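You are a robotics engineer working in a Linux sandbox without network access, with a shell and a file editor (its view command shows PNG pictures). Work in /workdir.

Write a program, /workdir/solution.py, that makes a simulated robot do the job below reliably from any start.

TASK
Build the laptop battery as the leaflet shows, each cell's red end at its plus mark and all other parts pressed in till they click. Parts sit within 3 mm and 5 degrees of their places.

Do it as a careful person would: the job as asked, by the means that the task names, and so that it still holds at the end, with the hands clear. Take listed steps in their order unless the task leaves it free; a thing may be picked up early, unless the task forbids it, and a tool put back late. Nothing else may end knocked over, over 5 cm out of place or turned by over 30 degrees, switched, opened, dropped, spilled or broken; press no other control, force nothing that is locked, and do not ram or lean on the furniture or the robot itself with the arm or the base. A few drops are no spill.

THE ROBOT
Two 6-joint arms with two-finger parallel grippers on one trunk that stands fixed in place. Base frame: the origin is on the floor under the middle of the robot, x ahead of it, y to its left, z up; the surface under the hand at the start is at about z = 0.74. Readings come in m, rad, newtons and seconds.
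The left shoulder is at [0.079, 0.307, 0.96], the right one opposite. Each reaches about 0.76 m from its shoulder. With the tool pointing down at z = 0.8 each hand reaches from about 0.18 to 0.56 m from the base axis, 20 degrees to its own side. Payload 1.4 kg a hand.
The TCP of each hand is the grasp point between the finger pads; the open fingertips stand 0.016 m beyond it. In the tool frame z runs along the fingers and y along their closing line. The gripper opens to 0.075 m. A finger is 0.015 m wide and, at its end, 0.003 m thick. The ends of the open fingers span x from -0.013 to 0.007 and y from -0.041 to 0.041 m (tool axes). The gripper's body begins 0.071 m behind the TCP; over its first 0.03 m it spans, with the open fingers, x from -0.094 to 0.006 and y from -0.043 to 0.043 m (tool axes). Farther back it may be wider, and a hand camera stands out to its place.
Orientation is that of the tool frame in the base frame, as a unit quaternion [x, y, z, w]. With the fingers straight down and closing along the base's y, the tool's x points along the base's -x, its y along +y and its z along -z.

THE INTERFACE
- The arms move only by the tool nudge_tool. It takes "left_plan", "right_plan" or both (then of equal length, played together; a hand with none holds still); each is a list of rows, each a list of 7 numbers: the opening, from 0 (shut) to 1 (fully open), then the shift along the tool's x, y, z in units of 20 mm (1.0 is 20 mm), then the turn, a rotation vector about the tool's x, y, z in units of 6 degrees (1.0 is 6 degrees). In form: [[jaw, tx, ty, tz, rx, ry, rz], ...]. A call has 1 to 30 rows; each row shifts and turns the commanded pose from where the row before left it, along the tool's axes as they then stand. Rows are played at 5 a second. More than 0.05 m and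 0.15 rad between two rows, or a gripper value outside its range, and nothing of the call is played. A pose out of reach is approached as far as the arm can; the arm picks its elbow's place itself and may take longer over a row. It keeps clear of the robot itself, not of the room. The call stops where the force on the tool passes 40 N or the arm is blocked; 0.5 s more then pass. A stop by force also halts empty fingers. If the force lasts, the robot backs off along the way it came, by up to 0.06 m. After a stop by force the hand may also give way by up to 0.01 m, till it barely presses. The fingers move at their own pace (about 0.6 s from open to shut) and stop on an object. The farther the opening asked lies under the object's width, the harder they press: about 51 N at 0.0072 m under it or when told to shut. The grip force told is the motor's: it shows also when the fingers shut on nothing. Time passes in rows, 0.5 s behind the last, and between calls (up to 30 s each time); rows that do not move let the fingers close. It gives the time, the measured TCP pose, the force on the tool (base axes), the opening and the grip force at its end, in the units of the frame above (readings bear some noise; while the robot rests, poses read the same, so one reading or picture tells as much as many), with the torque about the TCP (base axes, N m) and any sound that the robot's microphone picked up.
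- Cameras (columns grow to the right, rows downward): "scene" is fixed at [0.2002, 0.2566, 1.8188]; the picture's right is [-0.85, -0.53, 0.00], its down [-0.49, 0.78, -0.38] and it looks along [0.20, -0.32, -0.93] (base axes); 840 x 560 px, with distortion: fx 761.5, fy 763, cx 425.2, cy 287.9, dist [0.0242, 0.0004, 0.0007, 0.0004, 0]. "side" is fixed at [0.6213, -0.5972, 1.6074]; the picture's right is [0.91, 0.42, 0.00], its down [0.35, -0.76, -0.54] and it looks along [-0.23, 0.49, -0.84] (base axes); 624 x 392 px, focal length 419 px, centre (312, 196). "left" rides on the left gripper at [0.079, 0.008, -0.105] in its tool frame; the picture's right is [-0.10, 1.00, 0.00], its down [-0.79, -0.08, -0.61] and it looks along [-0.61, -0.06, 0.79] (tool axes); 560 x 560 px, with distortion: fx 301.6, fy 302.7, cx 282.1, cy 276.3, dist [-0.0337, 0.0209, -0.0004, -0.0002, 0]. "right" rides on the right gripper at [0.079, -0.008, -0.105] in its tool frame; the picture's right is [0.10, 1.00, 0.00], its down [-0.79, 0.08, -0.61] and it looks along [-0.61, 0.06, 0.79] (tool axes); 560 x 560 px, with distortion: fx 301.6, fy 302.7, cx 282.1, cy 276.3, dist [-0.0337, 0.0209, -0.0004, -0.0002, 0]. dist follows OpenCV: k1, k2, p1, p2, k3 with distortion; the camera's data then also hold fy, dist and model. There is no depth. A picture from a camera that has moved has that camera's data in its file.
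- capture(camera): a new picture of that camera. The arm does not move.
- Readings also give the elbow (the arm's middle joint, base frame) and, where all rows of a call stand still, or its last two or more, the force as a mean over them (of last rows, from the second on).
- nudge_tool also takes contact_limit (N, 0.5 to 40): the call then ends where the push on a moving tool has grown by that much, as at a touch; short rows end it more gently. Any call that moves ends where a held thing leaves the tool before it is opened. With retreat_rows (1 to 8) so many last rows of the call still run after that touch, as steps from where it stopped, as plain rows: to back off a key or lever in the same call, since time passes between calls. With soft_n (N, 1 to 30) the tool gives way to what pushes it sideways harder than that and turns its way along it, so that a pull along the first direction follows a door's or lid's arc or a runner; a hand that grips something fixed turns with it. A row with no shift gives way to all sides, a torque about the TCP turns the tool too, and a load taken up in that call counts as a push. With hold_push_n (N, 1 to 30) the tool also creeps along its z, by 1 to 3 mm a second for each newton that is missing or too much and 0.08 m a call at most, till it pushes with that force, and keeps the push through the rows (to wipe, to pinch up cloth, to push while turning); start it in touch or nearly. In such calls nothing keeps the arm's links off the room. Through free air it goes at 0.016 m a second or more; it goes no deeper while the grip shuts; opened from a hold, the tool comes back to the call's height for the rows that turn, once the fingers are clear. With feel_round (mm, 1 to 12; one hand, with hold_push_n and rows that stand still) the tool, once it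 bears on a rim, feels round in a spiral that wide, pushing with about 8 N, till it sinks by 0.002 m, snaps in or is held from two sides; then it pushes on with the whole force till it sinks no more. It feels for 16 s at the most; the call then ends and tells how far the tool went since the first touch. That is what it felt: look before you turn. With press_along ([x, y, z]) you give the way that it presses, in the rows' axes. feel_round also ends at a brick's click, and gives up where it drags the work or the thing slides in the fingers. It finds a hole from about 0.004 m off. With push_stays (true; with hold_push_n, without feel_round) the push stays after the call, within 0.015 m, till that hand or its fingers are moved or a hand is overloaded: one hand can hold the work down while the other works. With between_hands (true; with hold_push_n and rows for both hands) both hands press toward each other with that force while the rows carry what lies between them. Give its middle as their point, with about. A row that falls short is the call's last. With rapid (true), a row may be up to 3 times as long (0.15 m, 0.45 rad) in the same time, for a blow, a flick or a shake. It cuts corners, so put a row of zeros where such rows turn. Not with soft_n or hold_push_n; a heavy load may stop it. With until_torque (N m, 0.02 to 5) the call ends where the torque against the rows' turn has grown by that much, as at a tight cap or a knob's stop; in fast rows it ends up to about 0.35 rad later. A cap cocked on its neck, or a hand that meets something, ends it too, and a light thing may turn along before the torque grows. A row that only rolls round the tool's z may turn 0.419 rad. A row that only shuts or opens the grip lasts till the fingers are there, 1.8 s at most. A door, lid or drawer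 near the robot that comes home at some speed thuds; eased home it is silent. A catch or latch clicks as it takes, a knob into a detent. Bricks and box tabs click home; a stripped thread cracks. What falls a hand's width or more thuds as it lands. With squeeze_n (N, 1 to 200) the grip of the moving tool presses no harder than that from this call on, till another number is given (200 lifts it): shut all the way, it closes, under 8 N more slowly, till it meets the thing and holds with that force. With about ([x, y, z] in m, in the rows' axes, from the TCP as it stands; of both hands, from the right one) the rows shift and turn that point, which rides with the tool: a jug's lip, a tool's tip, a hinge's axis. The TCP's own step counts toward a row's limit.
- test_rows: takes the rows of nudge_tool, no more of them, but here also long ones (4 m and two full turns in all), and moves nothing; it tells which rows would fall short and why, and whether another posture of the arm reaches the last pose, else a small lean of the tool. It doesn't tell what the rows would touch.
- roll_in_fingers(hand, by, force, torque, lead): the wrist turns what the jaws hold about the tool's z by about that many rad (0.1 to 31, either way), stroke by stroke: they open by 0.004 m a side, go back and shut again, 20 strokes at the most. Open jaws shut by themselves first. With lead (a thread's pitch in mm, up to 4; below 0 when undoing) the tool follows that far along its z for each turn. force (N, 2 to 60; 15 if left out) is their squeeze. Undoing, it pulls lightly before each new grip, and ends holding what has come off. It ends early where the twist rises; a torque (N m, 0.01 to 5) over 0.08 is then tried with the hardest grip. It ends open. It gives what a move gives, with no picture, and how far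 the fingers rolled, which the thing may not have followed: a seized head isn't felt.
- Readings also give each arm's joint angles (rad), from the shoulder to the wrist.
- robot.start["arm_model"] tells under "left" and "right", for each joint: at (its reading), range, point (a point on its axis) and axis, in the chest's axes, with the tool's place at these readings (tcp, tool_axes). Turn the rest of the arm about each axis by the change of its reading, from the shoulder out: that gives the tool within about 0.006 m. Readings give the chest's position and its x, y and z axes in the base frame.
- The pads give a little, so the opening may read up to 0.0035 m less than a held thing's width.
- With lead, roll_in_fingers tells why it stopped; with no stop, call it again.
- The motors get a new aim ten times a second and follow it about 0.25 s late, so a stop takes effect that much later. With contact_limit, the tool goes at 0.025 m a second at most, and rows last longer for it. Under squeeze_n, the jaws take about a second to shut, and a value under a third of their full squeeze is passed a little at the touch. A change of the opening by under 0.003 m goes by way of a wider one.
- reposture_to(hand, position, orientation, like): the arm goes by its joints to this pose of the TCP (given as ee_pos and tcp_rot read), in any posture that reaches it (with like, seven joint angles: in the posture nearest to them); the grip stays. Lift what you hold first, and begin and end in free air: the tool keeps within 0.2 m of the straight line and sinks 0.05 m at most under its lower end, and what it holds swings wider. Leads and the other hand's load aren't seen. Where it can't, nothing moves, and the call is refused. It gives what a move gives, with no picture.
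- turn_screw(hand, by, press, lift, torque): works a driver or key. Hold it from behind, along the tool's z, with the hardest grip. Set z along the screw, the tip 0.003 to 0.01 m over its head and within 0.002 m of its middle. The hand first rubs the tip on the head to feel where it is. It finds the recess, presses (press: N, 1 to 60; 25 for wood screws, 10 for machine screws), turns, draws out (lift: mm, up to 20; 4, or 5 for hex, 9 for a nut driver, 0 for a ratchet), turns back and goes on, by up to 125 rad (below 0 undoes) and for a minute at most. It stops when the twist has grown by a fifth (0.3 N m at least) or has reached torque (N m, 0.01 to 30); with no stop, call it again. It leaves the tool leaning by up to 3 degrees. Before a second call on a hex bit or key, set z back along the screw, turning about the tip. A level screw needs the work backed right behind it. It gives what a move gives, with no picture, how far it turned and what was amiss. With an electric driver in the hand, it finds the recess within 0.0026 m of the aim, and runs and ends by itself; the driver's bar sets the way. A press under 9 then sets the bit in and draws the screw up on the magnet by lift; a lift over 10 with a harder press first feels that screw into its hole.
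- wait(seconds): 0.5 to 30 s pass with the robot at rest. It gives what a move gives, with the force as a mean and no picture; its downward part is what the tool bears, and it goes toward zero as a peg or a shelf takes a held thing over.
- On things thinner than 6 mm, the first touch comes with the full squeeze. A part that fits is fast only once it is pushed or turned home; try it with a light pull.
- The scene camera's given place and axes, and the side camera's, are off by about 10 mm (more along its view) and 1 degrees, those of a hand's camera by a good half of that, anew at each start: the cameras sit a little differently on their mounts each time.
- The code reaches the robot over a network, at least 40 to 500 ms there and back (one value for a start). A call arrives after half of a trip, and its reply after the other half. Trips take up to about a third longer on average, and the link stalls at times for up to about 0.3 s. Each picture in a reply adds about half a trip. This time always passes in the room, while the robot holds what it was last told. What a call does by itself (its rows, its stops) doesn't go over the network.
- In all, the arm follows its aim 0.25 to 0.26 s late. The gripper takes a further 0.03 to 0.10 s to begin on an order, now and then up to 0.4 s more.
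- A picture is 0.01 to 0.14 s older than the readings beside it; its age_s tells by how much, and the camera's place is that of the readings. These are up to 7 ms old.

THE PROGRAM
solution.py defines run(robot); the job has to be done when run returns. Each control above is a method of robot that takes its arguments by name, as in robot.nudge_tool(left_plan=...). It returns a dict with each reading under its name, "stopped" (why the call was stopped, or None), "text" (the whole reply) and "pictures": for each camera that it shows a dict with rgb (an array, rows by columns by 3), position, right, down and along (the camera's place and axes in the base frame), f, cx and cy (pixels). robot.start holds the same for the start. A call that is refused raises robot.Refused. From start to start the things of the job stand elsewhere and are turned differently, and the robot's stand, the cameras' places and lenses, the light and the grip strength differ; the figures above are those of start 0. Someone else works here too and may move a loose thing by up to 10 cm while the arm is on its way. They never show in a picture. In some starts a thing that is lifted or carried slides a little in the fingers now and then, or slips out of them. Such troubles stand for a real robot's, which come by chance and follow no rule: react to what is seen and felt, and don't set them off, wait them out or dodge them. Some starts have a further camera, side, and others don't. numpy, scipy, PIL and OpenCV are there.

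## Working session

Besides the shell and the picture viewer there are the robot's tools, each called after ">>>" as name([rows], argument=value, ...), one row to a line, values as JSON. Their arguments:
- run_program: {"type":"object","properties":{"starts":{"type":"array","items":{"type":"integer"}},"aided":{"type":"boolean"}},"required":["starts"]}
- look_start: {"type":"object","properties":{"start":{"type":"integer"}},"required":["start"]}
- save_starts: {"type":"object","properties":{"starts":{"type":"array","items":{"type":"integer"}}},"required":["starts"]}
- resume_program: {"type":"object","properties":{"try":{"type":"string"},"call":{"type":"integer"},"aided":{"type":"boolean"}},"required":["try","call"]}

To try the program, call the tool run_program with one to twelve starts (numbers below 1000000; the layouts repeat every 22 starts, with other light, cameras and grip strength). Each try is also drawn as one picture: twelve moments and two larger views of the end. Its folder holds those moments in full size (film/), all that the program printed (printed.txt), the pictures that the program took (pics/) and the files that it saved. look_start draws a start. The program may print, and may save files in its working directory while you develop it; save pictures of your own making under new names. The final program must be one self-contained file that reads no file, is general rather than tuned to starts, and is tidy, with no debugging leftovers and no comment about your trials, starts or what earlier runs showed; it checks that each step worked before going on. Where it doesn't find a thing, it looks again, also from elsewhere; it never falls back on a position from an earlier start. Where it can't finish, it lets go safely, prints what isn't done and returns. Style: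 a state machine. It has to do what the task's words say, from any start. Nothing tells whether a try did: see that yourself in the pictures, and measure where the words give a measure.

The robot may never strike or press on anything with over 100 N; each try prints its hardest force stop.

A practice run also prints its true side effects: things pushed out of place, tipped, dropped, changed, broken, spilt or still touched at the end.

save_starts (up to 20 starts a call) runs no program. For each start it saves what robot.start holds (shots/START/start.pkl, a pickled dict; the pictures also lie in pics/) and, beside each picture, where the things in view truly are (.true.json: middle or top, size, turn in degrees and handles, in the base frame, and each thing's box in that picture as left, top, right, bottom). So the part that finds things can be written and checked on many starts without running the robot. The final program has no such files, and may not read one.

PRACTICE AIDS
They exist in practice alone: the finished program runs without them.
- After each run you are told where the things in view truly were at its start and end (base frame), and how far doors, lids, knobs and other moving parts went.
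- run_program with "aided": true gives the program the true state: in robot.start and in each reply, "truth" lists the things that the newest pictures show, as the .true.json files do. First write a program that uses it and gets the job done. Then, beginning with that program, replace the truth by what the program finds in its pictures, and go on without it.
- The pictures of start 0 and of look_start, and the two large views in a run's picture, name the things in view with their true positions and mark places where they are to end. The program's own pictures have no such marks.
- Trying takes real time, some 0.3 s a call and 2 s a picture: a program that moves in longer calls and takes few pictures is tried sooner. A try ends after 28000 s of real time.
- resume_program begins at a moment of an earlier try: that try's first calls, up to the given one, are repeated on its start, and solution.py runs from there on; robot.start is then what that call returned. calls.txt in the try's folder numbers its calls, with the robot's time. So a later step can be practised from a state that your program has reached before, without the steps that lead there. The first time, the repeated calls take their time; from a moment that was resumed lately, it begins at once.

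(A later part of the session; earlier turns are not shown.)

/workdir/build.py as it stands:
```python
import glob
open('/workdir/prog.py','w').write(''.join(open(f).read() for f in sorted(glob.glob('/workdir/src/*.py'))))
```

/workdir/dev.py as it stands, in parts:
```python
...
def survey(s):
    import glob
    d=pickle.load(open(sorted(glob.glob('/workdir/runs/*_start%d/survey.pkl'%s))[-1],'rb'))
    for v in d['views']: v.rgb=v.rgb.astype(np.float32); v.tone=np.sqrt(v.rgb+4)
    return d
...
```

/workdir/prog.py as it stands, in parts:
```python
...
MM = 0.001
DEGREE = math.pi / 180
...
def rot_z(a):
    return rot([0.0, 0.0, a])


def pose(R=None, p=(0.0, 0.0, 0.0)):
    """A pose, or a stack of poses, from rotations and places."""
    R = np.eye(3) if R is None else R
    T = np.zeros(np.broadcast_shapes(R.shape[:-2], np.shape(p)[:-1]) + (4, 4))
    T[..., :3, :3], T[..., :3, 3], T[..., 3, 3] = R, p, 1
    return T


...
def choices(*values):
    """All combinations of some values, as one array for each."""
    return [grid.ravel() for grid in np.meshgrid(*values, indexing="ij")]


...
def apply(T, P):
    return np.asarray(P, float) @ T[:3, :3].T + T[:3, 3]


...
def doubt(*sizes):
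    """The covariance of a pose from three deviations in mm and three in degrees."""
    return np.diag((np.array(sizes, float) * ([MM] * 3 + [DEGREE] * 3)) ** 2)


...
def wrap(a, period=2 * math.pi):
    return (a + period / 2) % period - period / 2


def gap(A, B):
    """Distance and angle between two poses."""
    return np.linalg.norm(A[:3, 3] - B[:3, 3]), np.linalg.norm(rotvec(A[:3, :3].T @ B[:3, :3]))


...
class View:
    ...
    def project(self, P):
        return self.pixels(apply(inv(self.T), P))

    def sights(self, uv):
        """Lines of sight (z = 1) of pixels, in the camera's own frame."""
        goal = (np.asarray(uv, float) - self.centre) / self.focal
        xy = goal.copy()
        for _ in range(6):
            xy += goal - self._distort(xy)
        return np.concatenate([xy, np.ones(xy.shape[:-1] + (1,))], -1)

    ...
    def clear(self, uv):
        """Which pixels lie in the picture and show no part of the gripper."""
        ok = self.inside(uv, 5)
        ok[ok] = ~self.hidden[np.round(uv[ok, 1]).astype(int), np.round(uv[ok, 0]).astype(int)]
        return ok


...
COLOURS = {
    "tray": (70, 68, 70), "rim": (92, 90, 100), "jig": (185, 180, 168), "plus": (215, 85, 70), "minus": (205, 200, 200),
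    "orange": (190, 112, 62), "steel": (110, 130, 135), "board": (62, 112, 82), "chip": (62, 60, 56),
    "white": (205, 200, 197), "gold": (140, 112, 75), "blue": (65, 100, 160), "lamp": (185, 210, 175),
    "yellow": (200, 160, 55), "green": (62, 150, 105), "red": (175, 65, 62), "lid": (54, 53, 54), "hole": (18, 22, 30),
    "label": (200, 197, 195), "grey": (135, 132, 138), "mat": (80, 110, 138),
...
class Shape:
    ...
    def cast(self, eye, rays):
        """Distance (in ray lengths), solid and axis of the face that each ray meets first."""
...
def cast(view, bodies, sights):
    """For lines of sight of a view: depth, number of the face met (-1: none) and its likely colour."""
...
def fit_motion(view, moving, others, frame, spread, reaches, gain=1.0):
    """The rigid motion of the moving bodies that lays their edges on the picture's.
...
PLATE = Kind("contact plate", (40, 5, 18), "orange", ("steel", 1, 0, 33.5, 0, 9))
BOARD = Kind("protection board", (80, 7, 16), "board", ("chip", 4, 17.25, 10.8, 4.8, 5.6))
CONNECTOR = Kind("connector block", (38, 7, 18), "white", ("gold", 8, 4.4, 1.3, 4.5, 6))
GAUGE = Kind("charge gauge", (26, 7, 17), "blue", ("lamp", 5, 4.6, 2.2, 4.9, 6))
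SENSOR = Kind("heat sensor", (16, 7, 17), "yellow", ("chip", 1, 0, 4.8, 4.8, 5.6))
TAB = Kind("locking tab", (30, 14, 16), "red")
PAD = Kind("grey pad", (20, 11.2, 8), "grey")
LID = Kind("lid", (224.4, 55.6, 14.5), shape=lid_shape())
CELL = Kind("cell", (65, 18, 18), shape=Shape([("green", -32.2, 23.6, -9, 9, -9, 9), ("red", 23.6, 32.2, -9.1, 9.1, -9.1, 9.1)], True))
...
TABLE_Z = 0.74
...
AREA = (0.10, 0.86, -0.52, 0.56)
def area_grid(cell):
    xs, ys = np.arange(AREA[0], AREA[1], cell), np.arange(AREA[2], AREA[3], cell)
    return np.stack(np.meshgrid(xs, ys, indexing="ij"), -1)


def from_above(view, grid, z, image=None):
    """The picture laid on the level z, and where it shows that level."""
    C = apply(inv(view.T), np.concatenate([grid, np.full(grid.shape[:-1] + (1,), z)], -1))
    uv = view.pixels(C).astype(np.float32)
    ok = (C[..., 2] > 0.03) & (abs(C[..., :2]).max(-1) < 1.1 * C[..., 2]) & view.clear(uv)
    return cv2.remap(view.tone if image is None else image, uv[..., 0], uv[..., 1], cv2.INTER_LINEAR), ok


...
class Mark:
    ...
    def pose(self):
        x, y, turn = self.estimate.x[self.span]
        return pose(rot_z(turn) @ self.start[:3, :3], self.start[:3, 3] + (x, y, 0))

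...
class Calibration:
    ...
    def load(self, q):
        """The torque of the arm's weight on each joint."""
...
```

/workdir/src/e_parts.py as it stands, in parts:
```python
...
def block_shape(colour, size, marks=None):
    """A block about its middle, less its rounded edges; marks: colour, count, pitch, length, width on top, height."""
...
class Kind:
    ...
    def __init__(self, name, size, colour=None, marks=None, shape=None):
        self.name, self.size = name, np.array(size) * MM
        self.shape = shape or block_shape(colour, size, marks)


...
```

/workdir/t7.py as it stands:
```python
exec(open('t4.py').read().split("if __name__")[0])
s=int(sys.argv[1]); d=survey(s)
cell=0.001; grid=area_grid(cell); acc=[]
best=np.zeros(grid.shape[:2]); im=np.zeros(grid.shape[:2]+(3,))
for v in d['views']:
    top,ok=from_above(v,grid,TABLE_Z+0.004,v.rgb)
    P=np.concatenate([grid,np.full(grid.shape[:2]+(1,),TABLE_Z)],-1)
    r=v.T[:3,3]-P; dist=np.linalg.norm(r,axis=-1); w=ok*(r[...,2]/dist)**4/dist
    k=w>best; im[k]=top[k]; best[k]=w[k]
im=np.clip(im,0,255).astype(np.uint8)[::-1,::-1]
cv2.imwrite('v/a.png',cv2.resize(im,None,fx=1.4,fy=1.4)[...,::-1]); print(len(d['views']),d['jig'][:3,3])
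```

View /workdir/v/a.png

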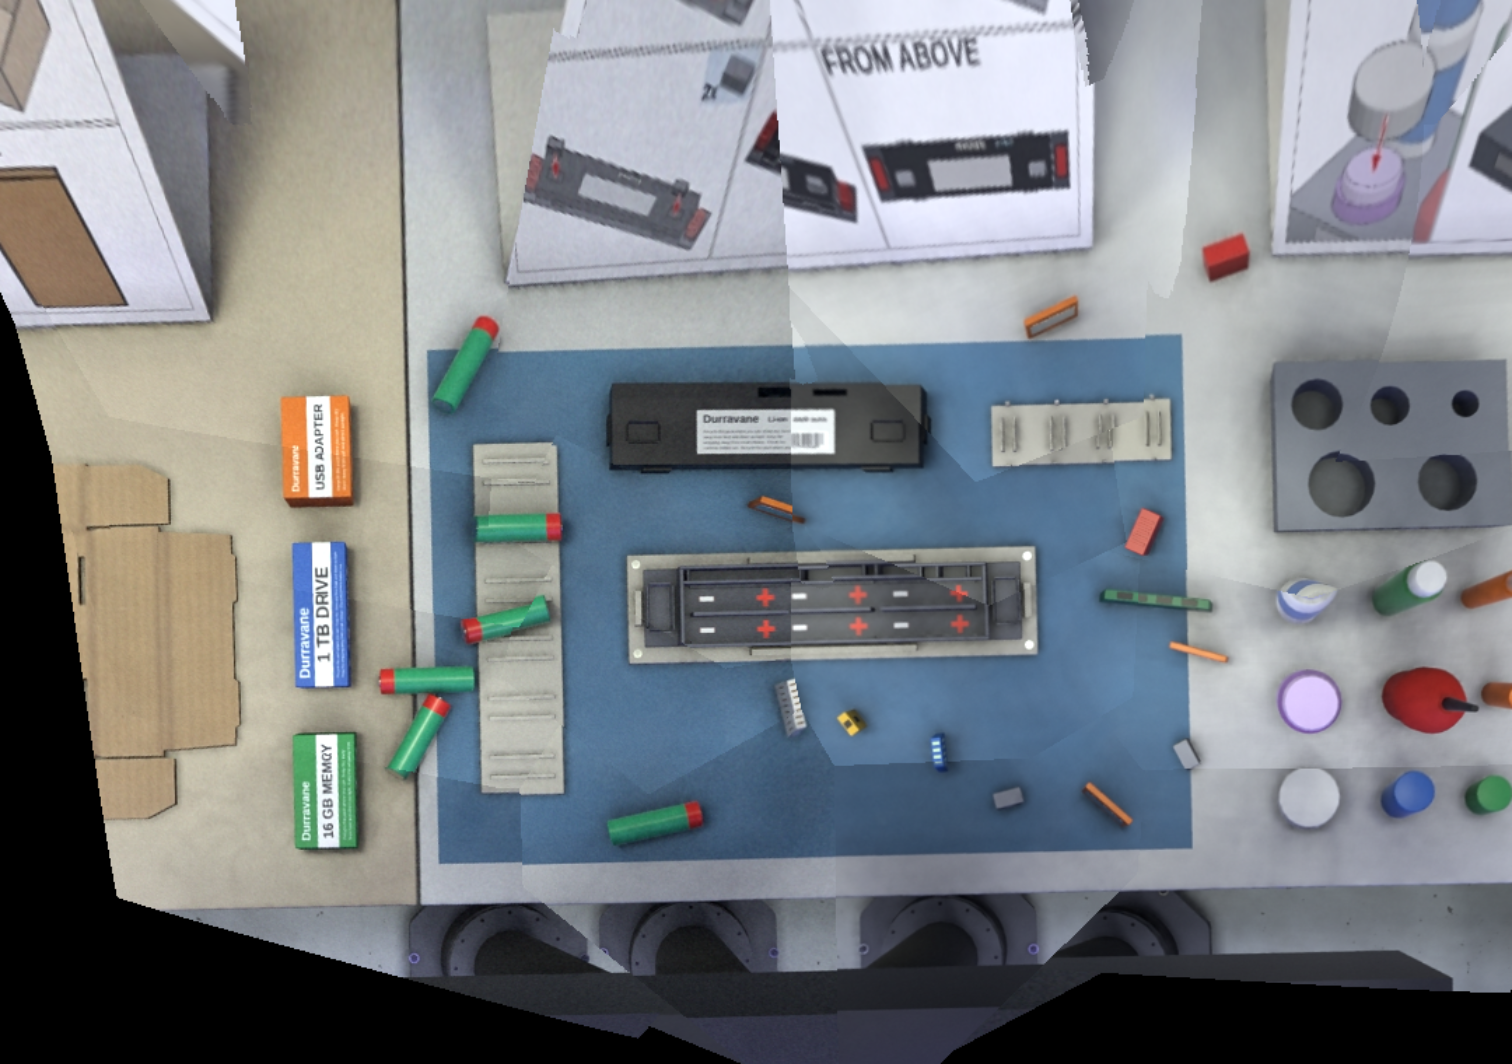

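```bash
cd /workdir; export OMP_NUM_THREADS=1; cat >> dev.py <<'E'
import json,glob
def things(s):
    out={}
    for f in glob.glob('/workdir/shots/%d/pics/*.true.json'%(s%22)):
        t=json.load(open(f)); t=t if isinstance(t,list) else [v for v in t.values() if isinstance(v,list)][0]
        for x in t: out[(x['name'],tuple(x['centre']))]=x
    return list(out.values())
ALLK=[PLATE,BOARD,CONNECTOR,GAUGE,SENSOR,CELL,LID,TAB,PAD]
def kind_of(t): return [k for k in ALLK if k.name.split()[-1] in t['name']][0]
def tpose(t): return pose(rot_z(np.radians(t['yaw']+(90 if t['size'][1]>t['size'][0] else 0))),t['centre'])
E
cat > t8.py <<'E'
exec(open('dev.py').read())
import matplotlib
E
python -c "import matplotlib" ; cat > t8.py <<'E'
exec(open('dev.py').read())
data={}; offs={}
for s in (1,5,9,11,13,16):
    d=survey(s); cell=0.002; grid=area_grid(cell); tot=0; W=1e-6
    for v in d['views']:
        g=np.clip((v.rgb[...,1]-np.maximum(v.rgb[...,0],v.rgb[...,2]))/30,0,1)+np.clip((v.rgb[...,0]-v.rgb[...,1]-30)/30,0,1)
        top,ok=from_above(v,grid,TABLE_Z+0.011,g); tot=tot+top*ok; W=W+ok
    m=cv2.GaussianBlur(tot/W,(0,0),1.5); th=things(s)
    pts=np.vstack([apply(tpose(t),np.linspace(-.45,.45,5)[:,None]*[max(t['size'][:2]),0,0]) for t in th if any(w in t['name'] for w in ('cell','plate','tab'))])
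    best=None
    for a in np.arange(-6,6.1,0.5):
        q=(pts-[.42,0,0])@rot_z(np.radians(a)).T+[.42,0,0]; dx,dy=choices(np.arange(-.05,.05,.001),np.arange(-.05,.05,.001))
        i=np.clip(((q[:,0]+dx[:,None]-AREA[0])/cell).round().astype(int),0,m.shape[0]-1); j=np.clip(((q[:,1]+dy[:,None]-AREA[2])/cell).round().astype(int),0,m.shape[1]-1)
        sc=m[i,j].mean(1); k=sc.argmax()
        if best is None or sc[k]>best[0]: best=(sc[k],a,dx[k],dy[k])
    O=pose(None,[.42+best[2],best[3],0])@pose(rot_z(np.radians(best[1])))@pose(None,[-.42,0,0]); offs[s]=O; print(s,np.round(best,3))
    for t in th:
        k=kind_of(t); errs=[]
        for v in d['views']:
            T=O@tpose(t); uv=v.project(apply(T,k.shape.corners))
            if not v.clear(uv).all() or gap(v.T,T)[0]>0.42: continue
            best=max(((lambda r:(r[1],r[0]@U))(fit_motion(v,[(k.shape,U)],[],U,doubt(4,4,.5,1,1,3),[6,3,2])) for U in ([T,T@pose(rot_z(np.pi))] if k in(CELL,LID) else [T])),key=lambda r:r[0])
            errs.append((best[0],*((best[1]-T)[:2,3]*1000)))
            if best[0]<0.6: continue
            lo,hi=uv.min(0).astype(int),uv.max(0).astype(int); u,w=choices(np.arange(lo[0],hi[0]),np.arange(lo[1],hi[1]))
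            _,face,col=cast(v,[(k.shape,best[1])],v.sights(np.c_[u,w])); F=face.reshape(hi[0]-lo[0],-1).astype(np.float32)
            core=((cv2.erode(F,np.ones((3,3)))==cv2.dilate(F,np.ones((3,3))))&(F>=0)).ravel()
            data.setdefault(k.name,[]).append(np.c_[v.rgb[w,u][core],face[core],np.full(core.sum(),s)])
        e=np.array(errs).reshape(-1,3); s in(9,13) and print('  ',k.name,np.round(t['centre'],2),e[:,0].round(2),np.abs(e[e[:,0]>.6,1:]).max(0,initial=0).round(1))
pickle.dump((offs,{k:np.vstack(v) for k,v in data.items()}),open('cols.pkl','wb'))
E
time python t8.py
```

```text
1 [ 0.691 -0.5    0.01  -0.004]
5 [ 0.71  -2.     0.004  0.007]
9 [0.71  1.    0.019 0.015]
   cell [0.32 0.25 0.75] [0.8] [3.8 1. ]
   cell [0.26 0.08 0.75] [0.62 0.72] [4.1 0.6]
   cell [0.36 0.24 0.75] [0.73 0.66] [4.5 3.3]
   cell [0.4  0.18 0.75] [0.49 0.27 0.71 0.58] [4.3 2.8]
   cell [0.47 0.18 0.75] [0.71 0.84 0.7 ] [4.6 0.5]
   cell [0.58 0.21 0.75] [0.61 0.74 0.9  0.85 0.77] [6.6 1.3]
   contact plate [ 0.61 -0.21  0.75] [0.94 0.98 0.99 0.99] [4.9 1.9]
   contact plate [ 0.37 -0.31  0.75] [1.   0.95] [1.4 1.5]
   contact plate [ 0.26 -0.24  0.75] [0.71 0.97] [1.7 1.8]
   contact plate [ 0.48 -0.01  0.75] [0.99 0.69 0.98 0.98 0.94 0.88 0.9 ] [4.2 1.8]
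   protection board [ 0.41 -0.28  0.75] [0.86 0.98] [1.7 2.1]
   connector block [ 0.34 -0.02  0.75] [0.6  0.85 0.8  0.96 0.77] [3.2 0.5]
   charge gauge [ 0.3  -0.13  0.75] [0.81 0.65 0.92 0.92] [1.6 1.7]
   heat sensor [ 0.33 -0.06  0.75] [0.97 0.93 0.97 0.9 ] [2.1 0.5]
   lid [ 0.54 -0.01  0.75] [0.92] [4.3 0.4]
   locking tab [ 0.65 -0.34  0.75] [0.98 0.99 0.98 0.95 0.98] [4.1 3.5]
11 [0.709 2.    0.    0.017]
13 [ 0.704  3.5    0.006 -0.007]
   cell [0.35 0.31 0.75] [0.84] [2.1 3.4]
   cell [0.41 0.23 0.75] [0.71 0.79 0.78] [3.7 1.3]
   cell [0.46 0.34 0.75] [0.82 0.82] [1.1 3.6]
   cell [0.47 0.24 0.75] [0.57 0.83 0.74] [2.9 2.1]
   cell [0.57 0.28 0.75] [0.67 0.8  0.69] [1.9 2.4]
   cell [0.63 0.35 0.75] [0.73 0.88 0.86 0.88] [4.3 3.6]
   contact plate [ 0.36 -0.13  0.75] [0.98 0.97 0.98] [2.1 1.4]
   contact plate [ 0.75 -0.21  0.75] [0.93 0.99] [5.1 2.3]
   contact plate [ 0.47 -0.13  0.75] [0.81 0.95 0.81] [3.3 0.6]
   contact plate [ 0.57 -0.01  0.75] [0.81 0.97 0.98 0.81 0.95 0.85 0.95 0.99] [3.4 2.3]
   protection board [ 0.36 -0.25  0.75] [0.98] [2.4 1. ]
   connector block [0.43 0.01 0.75] [0.7  0.98 0.76 0.93] [3.  1.3]
   charge gauge [ 0.52 -0.14  0.75] [0.94 0.93 0.92 0.88 0.84] [3.6 0.1]
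   heat sensor [0.33 0.01 0.75] [0.99 0.94 0.86] [1.4 1.3]
   lid [0.65 0.1  0.75] [0.9  0.94] [3.7 1.7]
   locking tab [ 0.48 -0.17  0.75] [0.99 0.99 1.   0.97] [3.7 0.3]
16 [ 0.671  0.5   -0.011 -0.004]Traceback (most recent call last):
  File "<string>", line 1, in <module>
    import matplotlib
ModuleNotFoundError: No module named 'matplotlib'

real	0m16.021s
user	0m15.342s
sys	0m0.449s
```

```bash
cd /workdir; export OMP_NUM_THREADS=1; cat > t9.py <<'E'
exec(open('dev.py').read())
offs,data=pickle.load(open('cols.pkl','rb'))
for name,D in data.items():
    print(name)
    solid=D[:,3]//6; top=(D[:,3]%6)//2==2
    groups=[('body top',(solid==0)&top),('body side',(solid==0)&~top),('mark top',(solid>0)&top),('mark side',(solid>0)&~top)]
    for g,k in groups:
        if k.sum()<30: continue
        c=D[k,:3]; hsv=cv2.cvtColor((c[None]/255).astype(np.float32),cv2.COLOR_RGB2HSV)[0]; med=np.median(c,0); h0=cv2.cvtColor((med[None,None]/255).astype(np.float32),cv2.COLOR_RGB2HSV)[0,0,0]
        P=[3,15,50,85,97]
        print('  %-9s n%6d'%(g,k.sum()),med.round(),'hue',(h0+np.percentile(wrap(hsv[:,0]-h0,360),P)).round(),'sat',np.percentile(hsv[:,1],P).round(2),'val',(255*np.percentile(hsv[:,2],P)).round())
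E
python t9.py; python t7.py 13
```

```text
cell
  body side n118022 [ 61. 151. 114.] hue [145. 150. 154. 165. 173.] sat [0.36 0.48 0.59 0.64 0.67] val [ 87. 116. 151. 174. 194.]
  mark side n 13025 [187.  58.  57.] hue [-10.  -5.   1.   3.   7.] sat [0.48 0.61 0.7  0.74 0.77] val [105. 144. 187. 216. 237.]
contact plate
  body top  n  7688 [209. 130.  73.] hue [22. 23. 25. 26. 27.] sat [0.52 0.59 0.65 0.7  0.74] val [169. 189. 209. 236. 249.]
  body side n  1928 [90. 55. 39.] hue [-30.  12.  20.  23.  25.] sat [0.15 0.35 0.57 0.7  0.77] val [ 48.  64.  90. 115. 143.]
  mark side n  5205 [59. 75. 90.] hue [ 89. 205. 210. 217. 333.] sat [0.02 0.09 0.35 0.42 0.45] val [ 70.  79.  90. 118. 148.]
protection board
  body top  n  1341 [ 66. 120.  90.] hue [135. 139. 146. 150. 157.] sat [0.28 0.32 0.4  0.49 0.52] val [ 67.  92. 120. 139. 150.]
  body side n   520 [36. 64. 61.] hue [160. 163. 172. 188. 196.] sat [0.14 0.35 0.48 0.68 0.71] val [ 50.  56.  66.  78. 109.]
  mark top  n  1137 [66. 70. 67.] hue [ 73.  85. 124. 158. 193.] sat [0.03 0.05 0.09 0.12 0.18] val [ 37.  56.  70.  90. 109.]
  mark side n    45 [28. 34. 38.] hue [184. 197. 204. 207. 216.] sat [0.15 0.18 0.32 0.61 0.67] val [32. 32. 38. 44. 48.]
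connector block
  body top  n   677 [232. 235. 234.] hue [ 37. 106. 166. 227. 285.] sat [0.   0.01 0.02 0.05 0.07] val [200. 215. 236. 267. 274.]
  body side n  1493 [100. 109. 130.] hue [206. 212. 221. 227. 229.] sat [0.12 0.15 0.22 0.3  0.33] val [ 94. 109. 130. 147. 156.]
charge gauge
  body top  n   160 [ 76. 114. 165.] hue [211. 214. 217. 218. 219.] sat [0.42 0.48 0.57 0.66 0.68] val [144. 151. 165. 192. 199.]
  body side n   792 [19. 44. 92.] hue [215. 218. 220. 221. 223.] sat [0.64 0.71 0.8  0.85 0.88] val [ 58.  74.  92. 127. 143.]
  mark top  n    58 [182. 217. 204.] hue [129. 133. 146. 166. 178.] sat [0.14 0.15 0.16 0.17 0.18] val [208. 210. 217. 257. 259.]
heat sensor
  body top  n   690 [198. 168.  67.] hue [44. 45. 46. 47. 47.] sat [0.52 0.59 0.66 0.7  0.72] val [170. 182. 198. 217. 244.]
  body side n   941 [79. 68. 30.] hue [41. 43. 46. 49. 53.] sat [0.32 0.48 0.6  0.7  0.81] val [ 54.  63.  79. 101. 130.]
  mark top  n   207 [62. 57. 44.] hue [-121.   38.   43.   49.  125.] sat [0.03 0.11 0.37 0.55 0.72] val [ 43.  50.  65.  86. 101.]
lid
  body top  n 90597 [55. 56. 58.] hue [ 96. 172. 218. 241. 281.] sat [0.01 0.03 0.06 0.1  0.19] val [44. 52. 59. 67. 77.]
  body side n 11211 [21. 27. 38.] hue [210. 214. 218. 223. 228.] sat [0.31 0.37 0.45 0.51 0.55] val [27. 32. 38. 47. 52.]
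  mark top  n 37523 [214. 220. 223.] hue [170. 186. 200. 216. 228.] sat [0.02 0.03 0.04 0.06 0.37] val [ 19. 175. 223. 245. 268.]
  mark side n   564 [16. 23. 33.] hue [206. 211. 215. 220. 224.] sat [0.34 0.42 0.5  0.59 0.68] val [23. 28. 33. 40. 52.]
locking tab
  body top  n  7439 [176.  69.  64.] hue [-0.  1.  2.  4.  6.] sat [0.55 0.59 0.63 0.69 0.71] val [139. 156. 176. 191. 210.]
  body side n  2695 [71. 26. 34.] hue [338. 345. 352. 360. 361.] sat [0.45 0.51 0.6  0.68 0.73] val [ 44.  54.  71. 108. 131.]
16 [0.5052 0.0465 0.7494]
```

View /workdir/v/a.png

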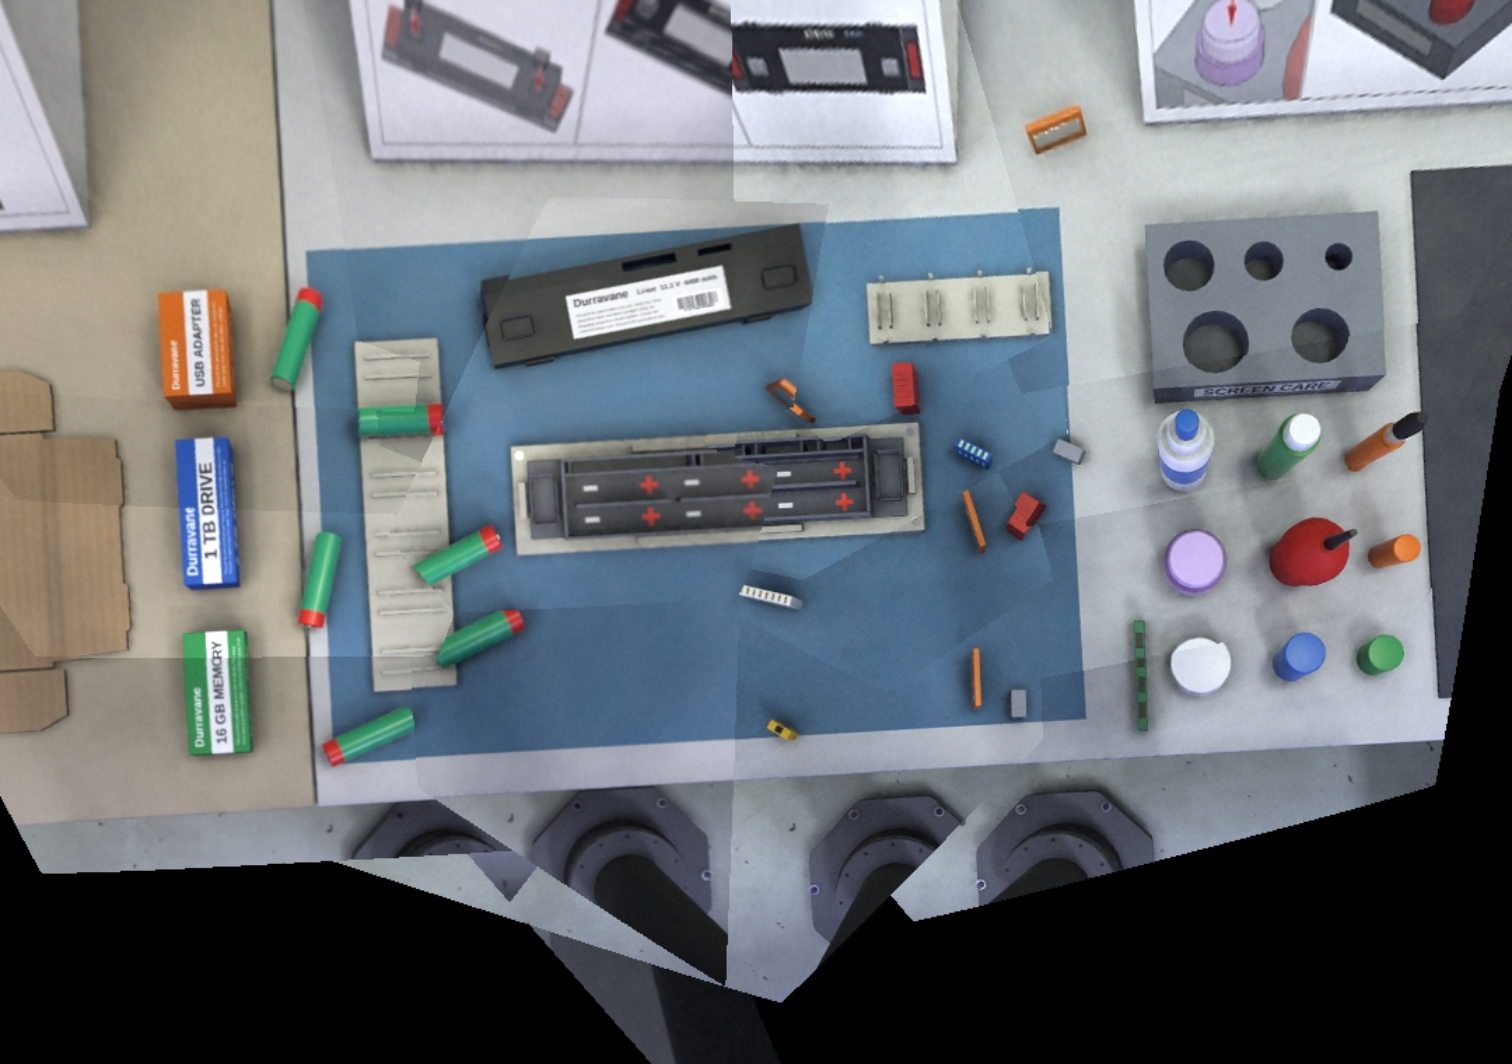

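```bash
cd /workdir; export OMP_NUM_THREADS=1; cat >> src/f_see.py <<'E'


def likeness(tone, colour):
    """How well tones go with a colour in light that may be stronger or weaker, from 0 to 1."""
    ratio = np.log((tone * tone + 10) / (colour + 14))
    bright = ratio.mean(-1)
    return np.exp(-0.5 * (((ratio - bright[..., None]) ** 2).sum(-1) / 0.2 ** 2 + (bright / 0.35) ** 2))


def vantage_worth(view, P):
    """How steeply and from how near a view looks at points."""
    ray = view.T[:3, 3] - P
    return ray[..., 2] ** 6 / (ray * ray).sum(-1) ** 4


def mosaic(views, grid, z):
    """The views laid together on the level z, and where any of them shows it."""
    total, weights = 0, 0
    for view in views:
        top, ok = from_above(view, grid, z)
        weight = ok * vantage_worth(view, np.dstack([grid, np.full(ok.shape, z)]))
        total, weights = total + top * weight[..., None], weights + weight
    seen = weights > 0
    return np.where(seen[..., None], total / (weights[..., None] + 1e-12), np.sqrt(COLOURS["mat"])).astype(np.float32), seen


def agreement(view, shape, T, others=()):
    """How well the picture's colours go with a shape at T, and how much of the shape is in sight."""
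    uv = view.project(apply(T, shape.corners))
    uv = np.stack(choices(*np.linspace(uv.min(0), uv.max(0), 45).T), -1)
    sights = view.sights(uv)
    depth, face, colour = cast(view, [(shape, T)], sights)
    shown = (depth < cast(view, list(others), sights)[0]) & view.clear(uv)
    if shown.sum() < 10:
        return 0.0, 0.0
    u, v = np.round(uv[shown]).astype(int).T
    like, faces = likeness(view.tone[v, u], colour[shown]), face[shown] // 6 > 0
    return float(np.mean([like[k].mean() for k in (faces, ~faces) if k.sum() > 8] or [0])), shown.sum() / (face >= 0).sum()


def likely_spots(shape, rest, views, count):
    """Poses on the table at which something of the shape's size and colour stands out from its surroundings."""
    cell = 2 * MM
    length, width, height = abs(rest) @ shape.size
    grid = area_grid(cell)
    top, seen = mosaic(views, grid, TABLE_Z + height * (0.75 if shape.round else 1))
    x, y = choices(np.linspace(-0.44, 0.44, 9) * length, np.linspace(-0.3, 0.3, 3) * width)
    eye = rest[2] * 5.0
    colour = shape.colours[shape.cast(eye, np.c_[x, y, 0 * x] @ rest - eye)[1]]
    blurred = cv2.GaussianBlur(top, (0, 0), max(width / 4 / cell, 0.8))
    standing_out = np.linalg.norm(blurred - cv2.GaussianBlur(top, (0, 0), 1.5 * width / cell), axis=2)
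    promise = seen * np.minimum(standing_out, 2) * likeness(blurred, np.sqrt(colour).mean(0) ** 2) ** 0.3
    cells = np.c_[np.unravel_index(np.argsort(-promise, axis=None)[:5000], promise.shape)]
    along, across = np.linspace(-0.4, 0.4, 5), np.full(5, 0.5)
    x = np.r_[x, along * length, along * length, across * length + 4 * MM, -across * length - 4 * MM]
    y = np.r_[y, across * width + 4 * MM, -across * width - 4 * MM, along * width, along * width]
    yaws, scores = np.arange(0, 180, 180 / max(12, length / 0.004)) * DEGREE, []
    for yaw in yaws:
        at = (cells[:, None] + np.c_[x, y] @ rot_z(yaw)[:2, :2].T / cell).astype(np.float32)
        tone = cv2.remap(top, at[..., 1], at[..., 0], cv2.INTER_LINEAR)
        inside = tone[:, :27].mean(1)
        sides = np.linalg.norm(tone[:, 27:] - np.sqrt(colour + 4)[0] * (inside / np.sqrt(colour + 4).mean(0))[:, None], axis=2)
        sides = np.sort(np.minimum(sides / 3, 1).reshape(-1, 4, 5).mean(2), 1)
        uneven = np.linalg.norm(tone[:, :27] - inside[:, None], axis=2).mean(1) - np.linalg.norm(np.sqrt(colour).std(0))
        scores.append(sides[:, :3].mean(1) * likeness(inside, np.sqrt(colour + 4).mean(0) ** 2 - 4) ** 0.5 / (1 + np.maximum(uneven, 0)))
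    scores, spots = np.array(scores), []
    best, places = scores.max(0), grid[cells[:, 0], cells[:, 1]]
    while len(spots) < count and best.max() > 0.05:
        k = best.argmax()
        R = rot_z(yaws[scores[:, k].argmax()])
        spots.append((best[k], pose(R @ rest, (*places[k], TABLE_Z + height / 2))))
        best[(abs((places - places[k]) @ R[:2, :2]) < (0.7 * length, 0.6 * width + 4 * MM)).all(1)] = 0
    return spots


def fit_part(view, kind, T, spread, reaches):
    """The part's pose in a picture, either way round, and how sure that is."""
    fits = []
    for U in (T, T @ pose(rot_z(math.pi)))[:1 + kind.directed]:
        M, share, _ = fit_motion(view, [(kind.shape, U)], [], pose(None, U[:3, 3]), spread, reaches)
        fits.append((share * agreement(view, kind.shape, M @ U)[0] ** 0.5, M @ U))
    return max(fits, key=lambda fit: fit[0])


def find_parts(kind, views, count, rest=np.eye(3)):
    """Where parts of a kind seem to lie, with how sure that is, the surest first."""
    found = []
    for promise, T in likely_spots(kind.shape, rest, views, count):
        showing = [(vantage_worth(view, T[:3, 3]) * agreement(view, kind.shape, T)[1] ** 6, view) for view in views]
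        best = [view for worth, view in sorted(showing, key=lambda s: -s[0])[:3] if worth > 0.15]
        fits = [fit_part(view, kind, T, doubt(5, 5, 1, 1, 1, 8), [8, 4, 3, 2]) for view in best]
        if fits:
            found.append((np.mean(sorted(f[0] for f in fits)[-2:]), max(fits, key=lambda fit: fit[0])[1], promise))
    return sorted(found, key=lambda f: -f[0])
E
python - <<'E'
import re
p='/workdir/src/e_parts.py'; s=open(p).read()
s=s.replace('''        self.shape = shape or block_shape(colour, size, marks)
''','''        self.shape, self.directed = shape or block_shape(colour, size, marks), shape is not None
''')
open(p,'w').write(s)
E
cat > t8.py <<'E'
exec(open('dev.py').read())
offs,_=pickle.load(open('cols.pkl','rb'))
N={PLATE:4,CELL:6,TAB:2,PAD:2}
for s in map(int,sys.argv[1:]):
    d=survey(s); th=things(s); print('start',s)
    for k in ALLK:
        t0=time.time(); f=find_parts(k,d['views'],N.get(k,1)+5); tr=[(offs[s]@tpose(t))[:2,3] for t in th if kind_of(t) is k]
        print('  %-8s %.1fs'%(k.name[-8:],time.time()-t0),' '.join('%s%.2f/%.2f'%('*' if any(np.linalg.norm(T[:2,3]-p)<0.012 for p in tr) else '',sc,pr) for sc,T,pr in f))
E
python t8.py 1 5 9 > a.txt & python t8.py 11 13 16 > b.txt; wait; cat a.txt b.txt
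```

```text
start 1
  ct plate 1.6s *0.64/0.39 *0.58/0.32 *0.49/0.36 0.48/0.39 0.42/0.32 0.35/0.46 0.33/0.37 0.20/0.37 0.17/0.48
  on board 1.7s 0.51/0.79 0.27/0.78 0.25/0.72 0.15/0.73 0.12/0.73 0.12/0.71
  or block 1.3s 0.52/0.53 0.30/0.52 0.22/0.50 0.09/0.53
  ge gauge 1.3s 0.33/0.99 0.32/0.99 0.31/0.95 0.17/0.96
  t sensor 1.2s *0.61/0.87 0.22/0.78 0.16/0.73 0.16/0.73 0.12/0.75 0.12/0.73
  cell     2.1s *0.66/0.83 *0.61/0.95 *0.59/0.93 *0.55/0.94 *0.54/0.95 *0.49/0.97 0.21/0.88 *0.14/0.63 0.13/0.61 0.13/0.78 0.07/0.62
  lid      2.3s 0.15/1.00 0.12/0.99 0.07/1.00
  king tab 1.2s 0.88/0.73 *0.83/0.74 0.32/0.20 0.17/0.28 0.15/0.31 0.15/0.19 0.10/0.24
  grey pad 1.1s 0.82/0.64 0.51/0.47 0.48/0.46 0.37/0.46
start 5
  ct plate 1.6s *0.78/0.40 *0.71/0.39 0.57/0.48 *0.50/0.56 0.40/0.40 0.36/0.33 0.24/0.44 0.19/0.43 0.18/0.38
  on board 1.8s 0.58/0.91 0.40/0.78 0.26/0.68 0.13/0.72 0.13/0.71 0.07/0.87
  or block 1.2s *0.56/0.50 0.22/0.52 0.17/0.54
  ge gauge 1.4s *0.52/0.99 0.36/0.98 0.32/0.97 0.29/0.97 0.25/0.97 0.09/0.97
  t sensor 1.2s *0.56/0.95 0.24/0.79 0.20/0.78 0.17/0.81 0.17/0.78 0.17/0.78
  cell     2.1s *0.68/0.88 *0.67/0.86 *0.66/0.99 *0.65/0.92 *0.61/0.91 *0.60/0.90 0.22/0.92 0.21/0.83 0.10/0.62 0.09/0.61 0.07/0.70
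  lid      2.5s 0.24/0.99 0.11/1.00 0.05/1.00 0.05/1.00
  king tab 1.2s *0.84/0.71 0.78/0.66 0.45/0.33 0.30/0.26 0.25/0.26 0.16/0.29 0.09/0.24
  grey pad 1.2s 0.89/0.70 0.81/0.56 0.77/0.53 0.69/0.48 0.42/0.50 0.31/0.51 0.28/0.50
start 9
  ct plate 1.5s *0.75/0.43 *0.59/0.43 *0.53/0.37 0.45/0.35 0.31/0.53 0.30/0.36 0.28/0.31 0.26/0.49 0.20/0.29
  on board 1.7s 0.62/0.89 0.26/0.67 0.18/0.68 0.15/0.69 0.11/0.66 0.09/0.68
  or block 1.3s *0.65/0.49 0.48/0.49 0.46/0.54 0.41/0.57 0.13/0.50
  ge gauge 1.3s 0.35/0.99 0.31/0.99 0.14/0.95 0.14/0.96 0.11/0.96 0.10/0.96
  t sensor 1.2s *0.53/0.86 0.26/0.71 0.24/0.72 0.20/0.71 0.18/0.73 0.17/0.71
  cell     2.0s *0.64/0.94 *0.63/0.92 0.62/0.97 *0.53/0.74 *0.51/0.93 *0.43/0.93 0.20/0.85 0.18/0.73 0.18/0.85 0.13/0.66 0.11/0.68
  lid      2.8s 0.30/0.98 0.20/0.96 0.10/0.97 0.06/1.00 0.03/0.98
  king tab 1.2s *0.84/0.70 *0.81/0.22 0.78/0.56 0.26/0.28 0.25/0.36 0.21/0.30 0.12/0.29
  grey pad 1.1s 0.75/0.46 0.68/0.52 0.66/0.48 0.62/0.45 0.57/0.59 0.22/0.51
start 11
  ct plate 1.7s *0.67/0.40 *0.60/0.45 0.56/0.45 *0.55/0.39 *0.44/0.48 0.36/0.40 0.30/0.48 0.26/0.43 0.21/0.45
  on board 1.4s *0.64/0.80 0.62/0.86 0.37/0.71 0.29/0.70 0.22/0.68 0.19/0.68
  or block 1.5s 0.36/0.46 0.24/0.47 0.19/0.50 0.17/0.50 0.14/0.50 0.07/0.52
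  ge gauge 1.3s 0.49/0.94 0.21/0.94 0.19/0.95 0.12/0.96 0.09/0.93 0.06/0.93
  t sensor 1.2s *0.48/0.95 0.21/0.76 0.21/0.73 0.19/0.75 0.13/0.74 0.11/0.78
  cell     2.2s *0.69/0.83 *0.66/0.88 *0.65/0.93 *0.64/0.95 *0.63/0.93 *0.51/0.92 0.22/0.89 0.20/0.88 0.18/0.64 0.16/0.64 0.12/0.70
  lid      2.5s 0.24/0.99 0.08/0.96 0.06/1.00 0.05/1.00 0.04/0.99 0.03/0.99
  king tab 1.2s 0.87/0.75 *0.84/0.73 0.40/0.38 0.33/0.30 0.29/0.27 0.18/0.28 0.13/0.30
  grey pad 1.2s 0.77/0.60 0.74/0.52 0.65/0.52 0.57/0.52 0.48/0.52 0.42/0.57 0.00/0.52
start 13
  ct plate 1.6s *0.75/0.33 *0.62/0.48 *0.58/0.34 *0.51/0.43 0.44/0.44 0.31/0.35 0.25/0.38 0.23/0.39 0.23/0.38
  on board 1.7s *0.85/0.96 0.37/0.71 0.19/0.71 0.16/0.73 0.16/0.73 0.12/0.75
  or block 1.6s *0.67/0.50 0.54/0.51 0.17/0.51 0.16/0.49 0.10/0.49 0.10/0.60
  ge gauge 1.4s 0.36/0.99 0.25/0.96 0.23/0.96 0.20/0.95 0.17/0.95 0.11/0.94
  t sensor 1.4s *0.59/0.99 0.19/0.79 0.16/0.78 0.15/0.78 0.14/0.79 0.13/0.80
  cell     2.1s *0.70/0.91 *0.63/0.93 *0.62/0.99 *0.61/0.93 *0.56/0.96 *0.51/0.96 0.21/0.92 0.19/0.87 0.14/0.62 0.13/0.62 0.12/0.62
  lid      2.7s 0.12/0.98 0.07/0.98 0.06/0.98 0.06/0.98 0.02/0.97 0.01/0.98
  king tab 1.2s 0.89/0.78 *0.88/0.80 0.42/0.35 0.25/0.31 0.23/0.28 0.18/0.30
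  grey pad 1.1s 0.75/0.57 0.72/0.60 0.55/0.46 0.43/0.46 0.30/0.48 0.05/0.47
start 16
  ct plate 1.6s *0.78/0.47 *0.76/0.36 *0.71/0.49 *0.68/0.34 0.43/0.44 0.30/0.42 0.22/0.38 0.20/0.37 0.17/0.31
  on board 1.6s 0.37/0.73 0.29/0.68 0.23/0.79 0.20/0.71 0.19/0.84 0.12/0.77
  or block 1.5s *0.69/0.53 0.26/0.53 0.22/0.52 0.16/0.49 0.11/0.54 0.07/0.58
  ge gauge 1.3s 0.27/0.97 0.22/0.94 0.20/0.95 0.18/0.93 0.15/0.94 0.05/0.93
  t sensor 1.2s *0.52/0.96 0.30/0.79 0.25/0.76 0.18/0.79 0.18/0.77 0.14/0.77
  cell     2.2s *0.73/0.93 *0.69/0.83 *0.67/0.91 *0.62/0.97 *0.48/0.96 *0.31/0.90 0.22/0.89 0.22/0.73 0.21/0.79 0.17/0.79 0.13/0.62
  lid      3.0s 0.31/0.98 0.14/0.97 0.06/1.00 0.06/0.98 0.05/1.00 0.03/0.98
  king tab 1.2s *0.89/0.75 0.84/0.68 0.31/0.33 0.25/0.28 0.19/0.20 0.17/0.18 0.03/0.20
  grey pad 1.1s 0.86/0.77 0.70/0.52 0.67/0.48 0.58/0.47 0.53/0.49 0.48/0.47 0.42/0.49
```

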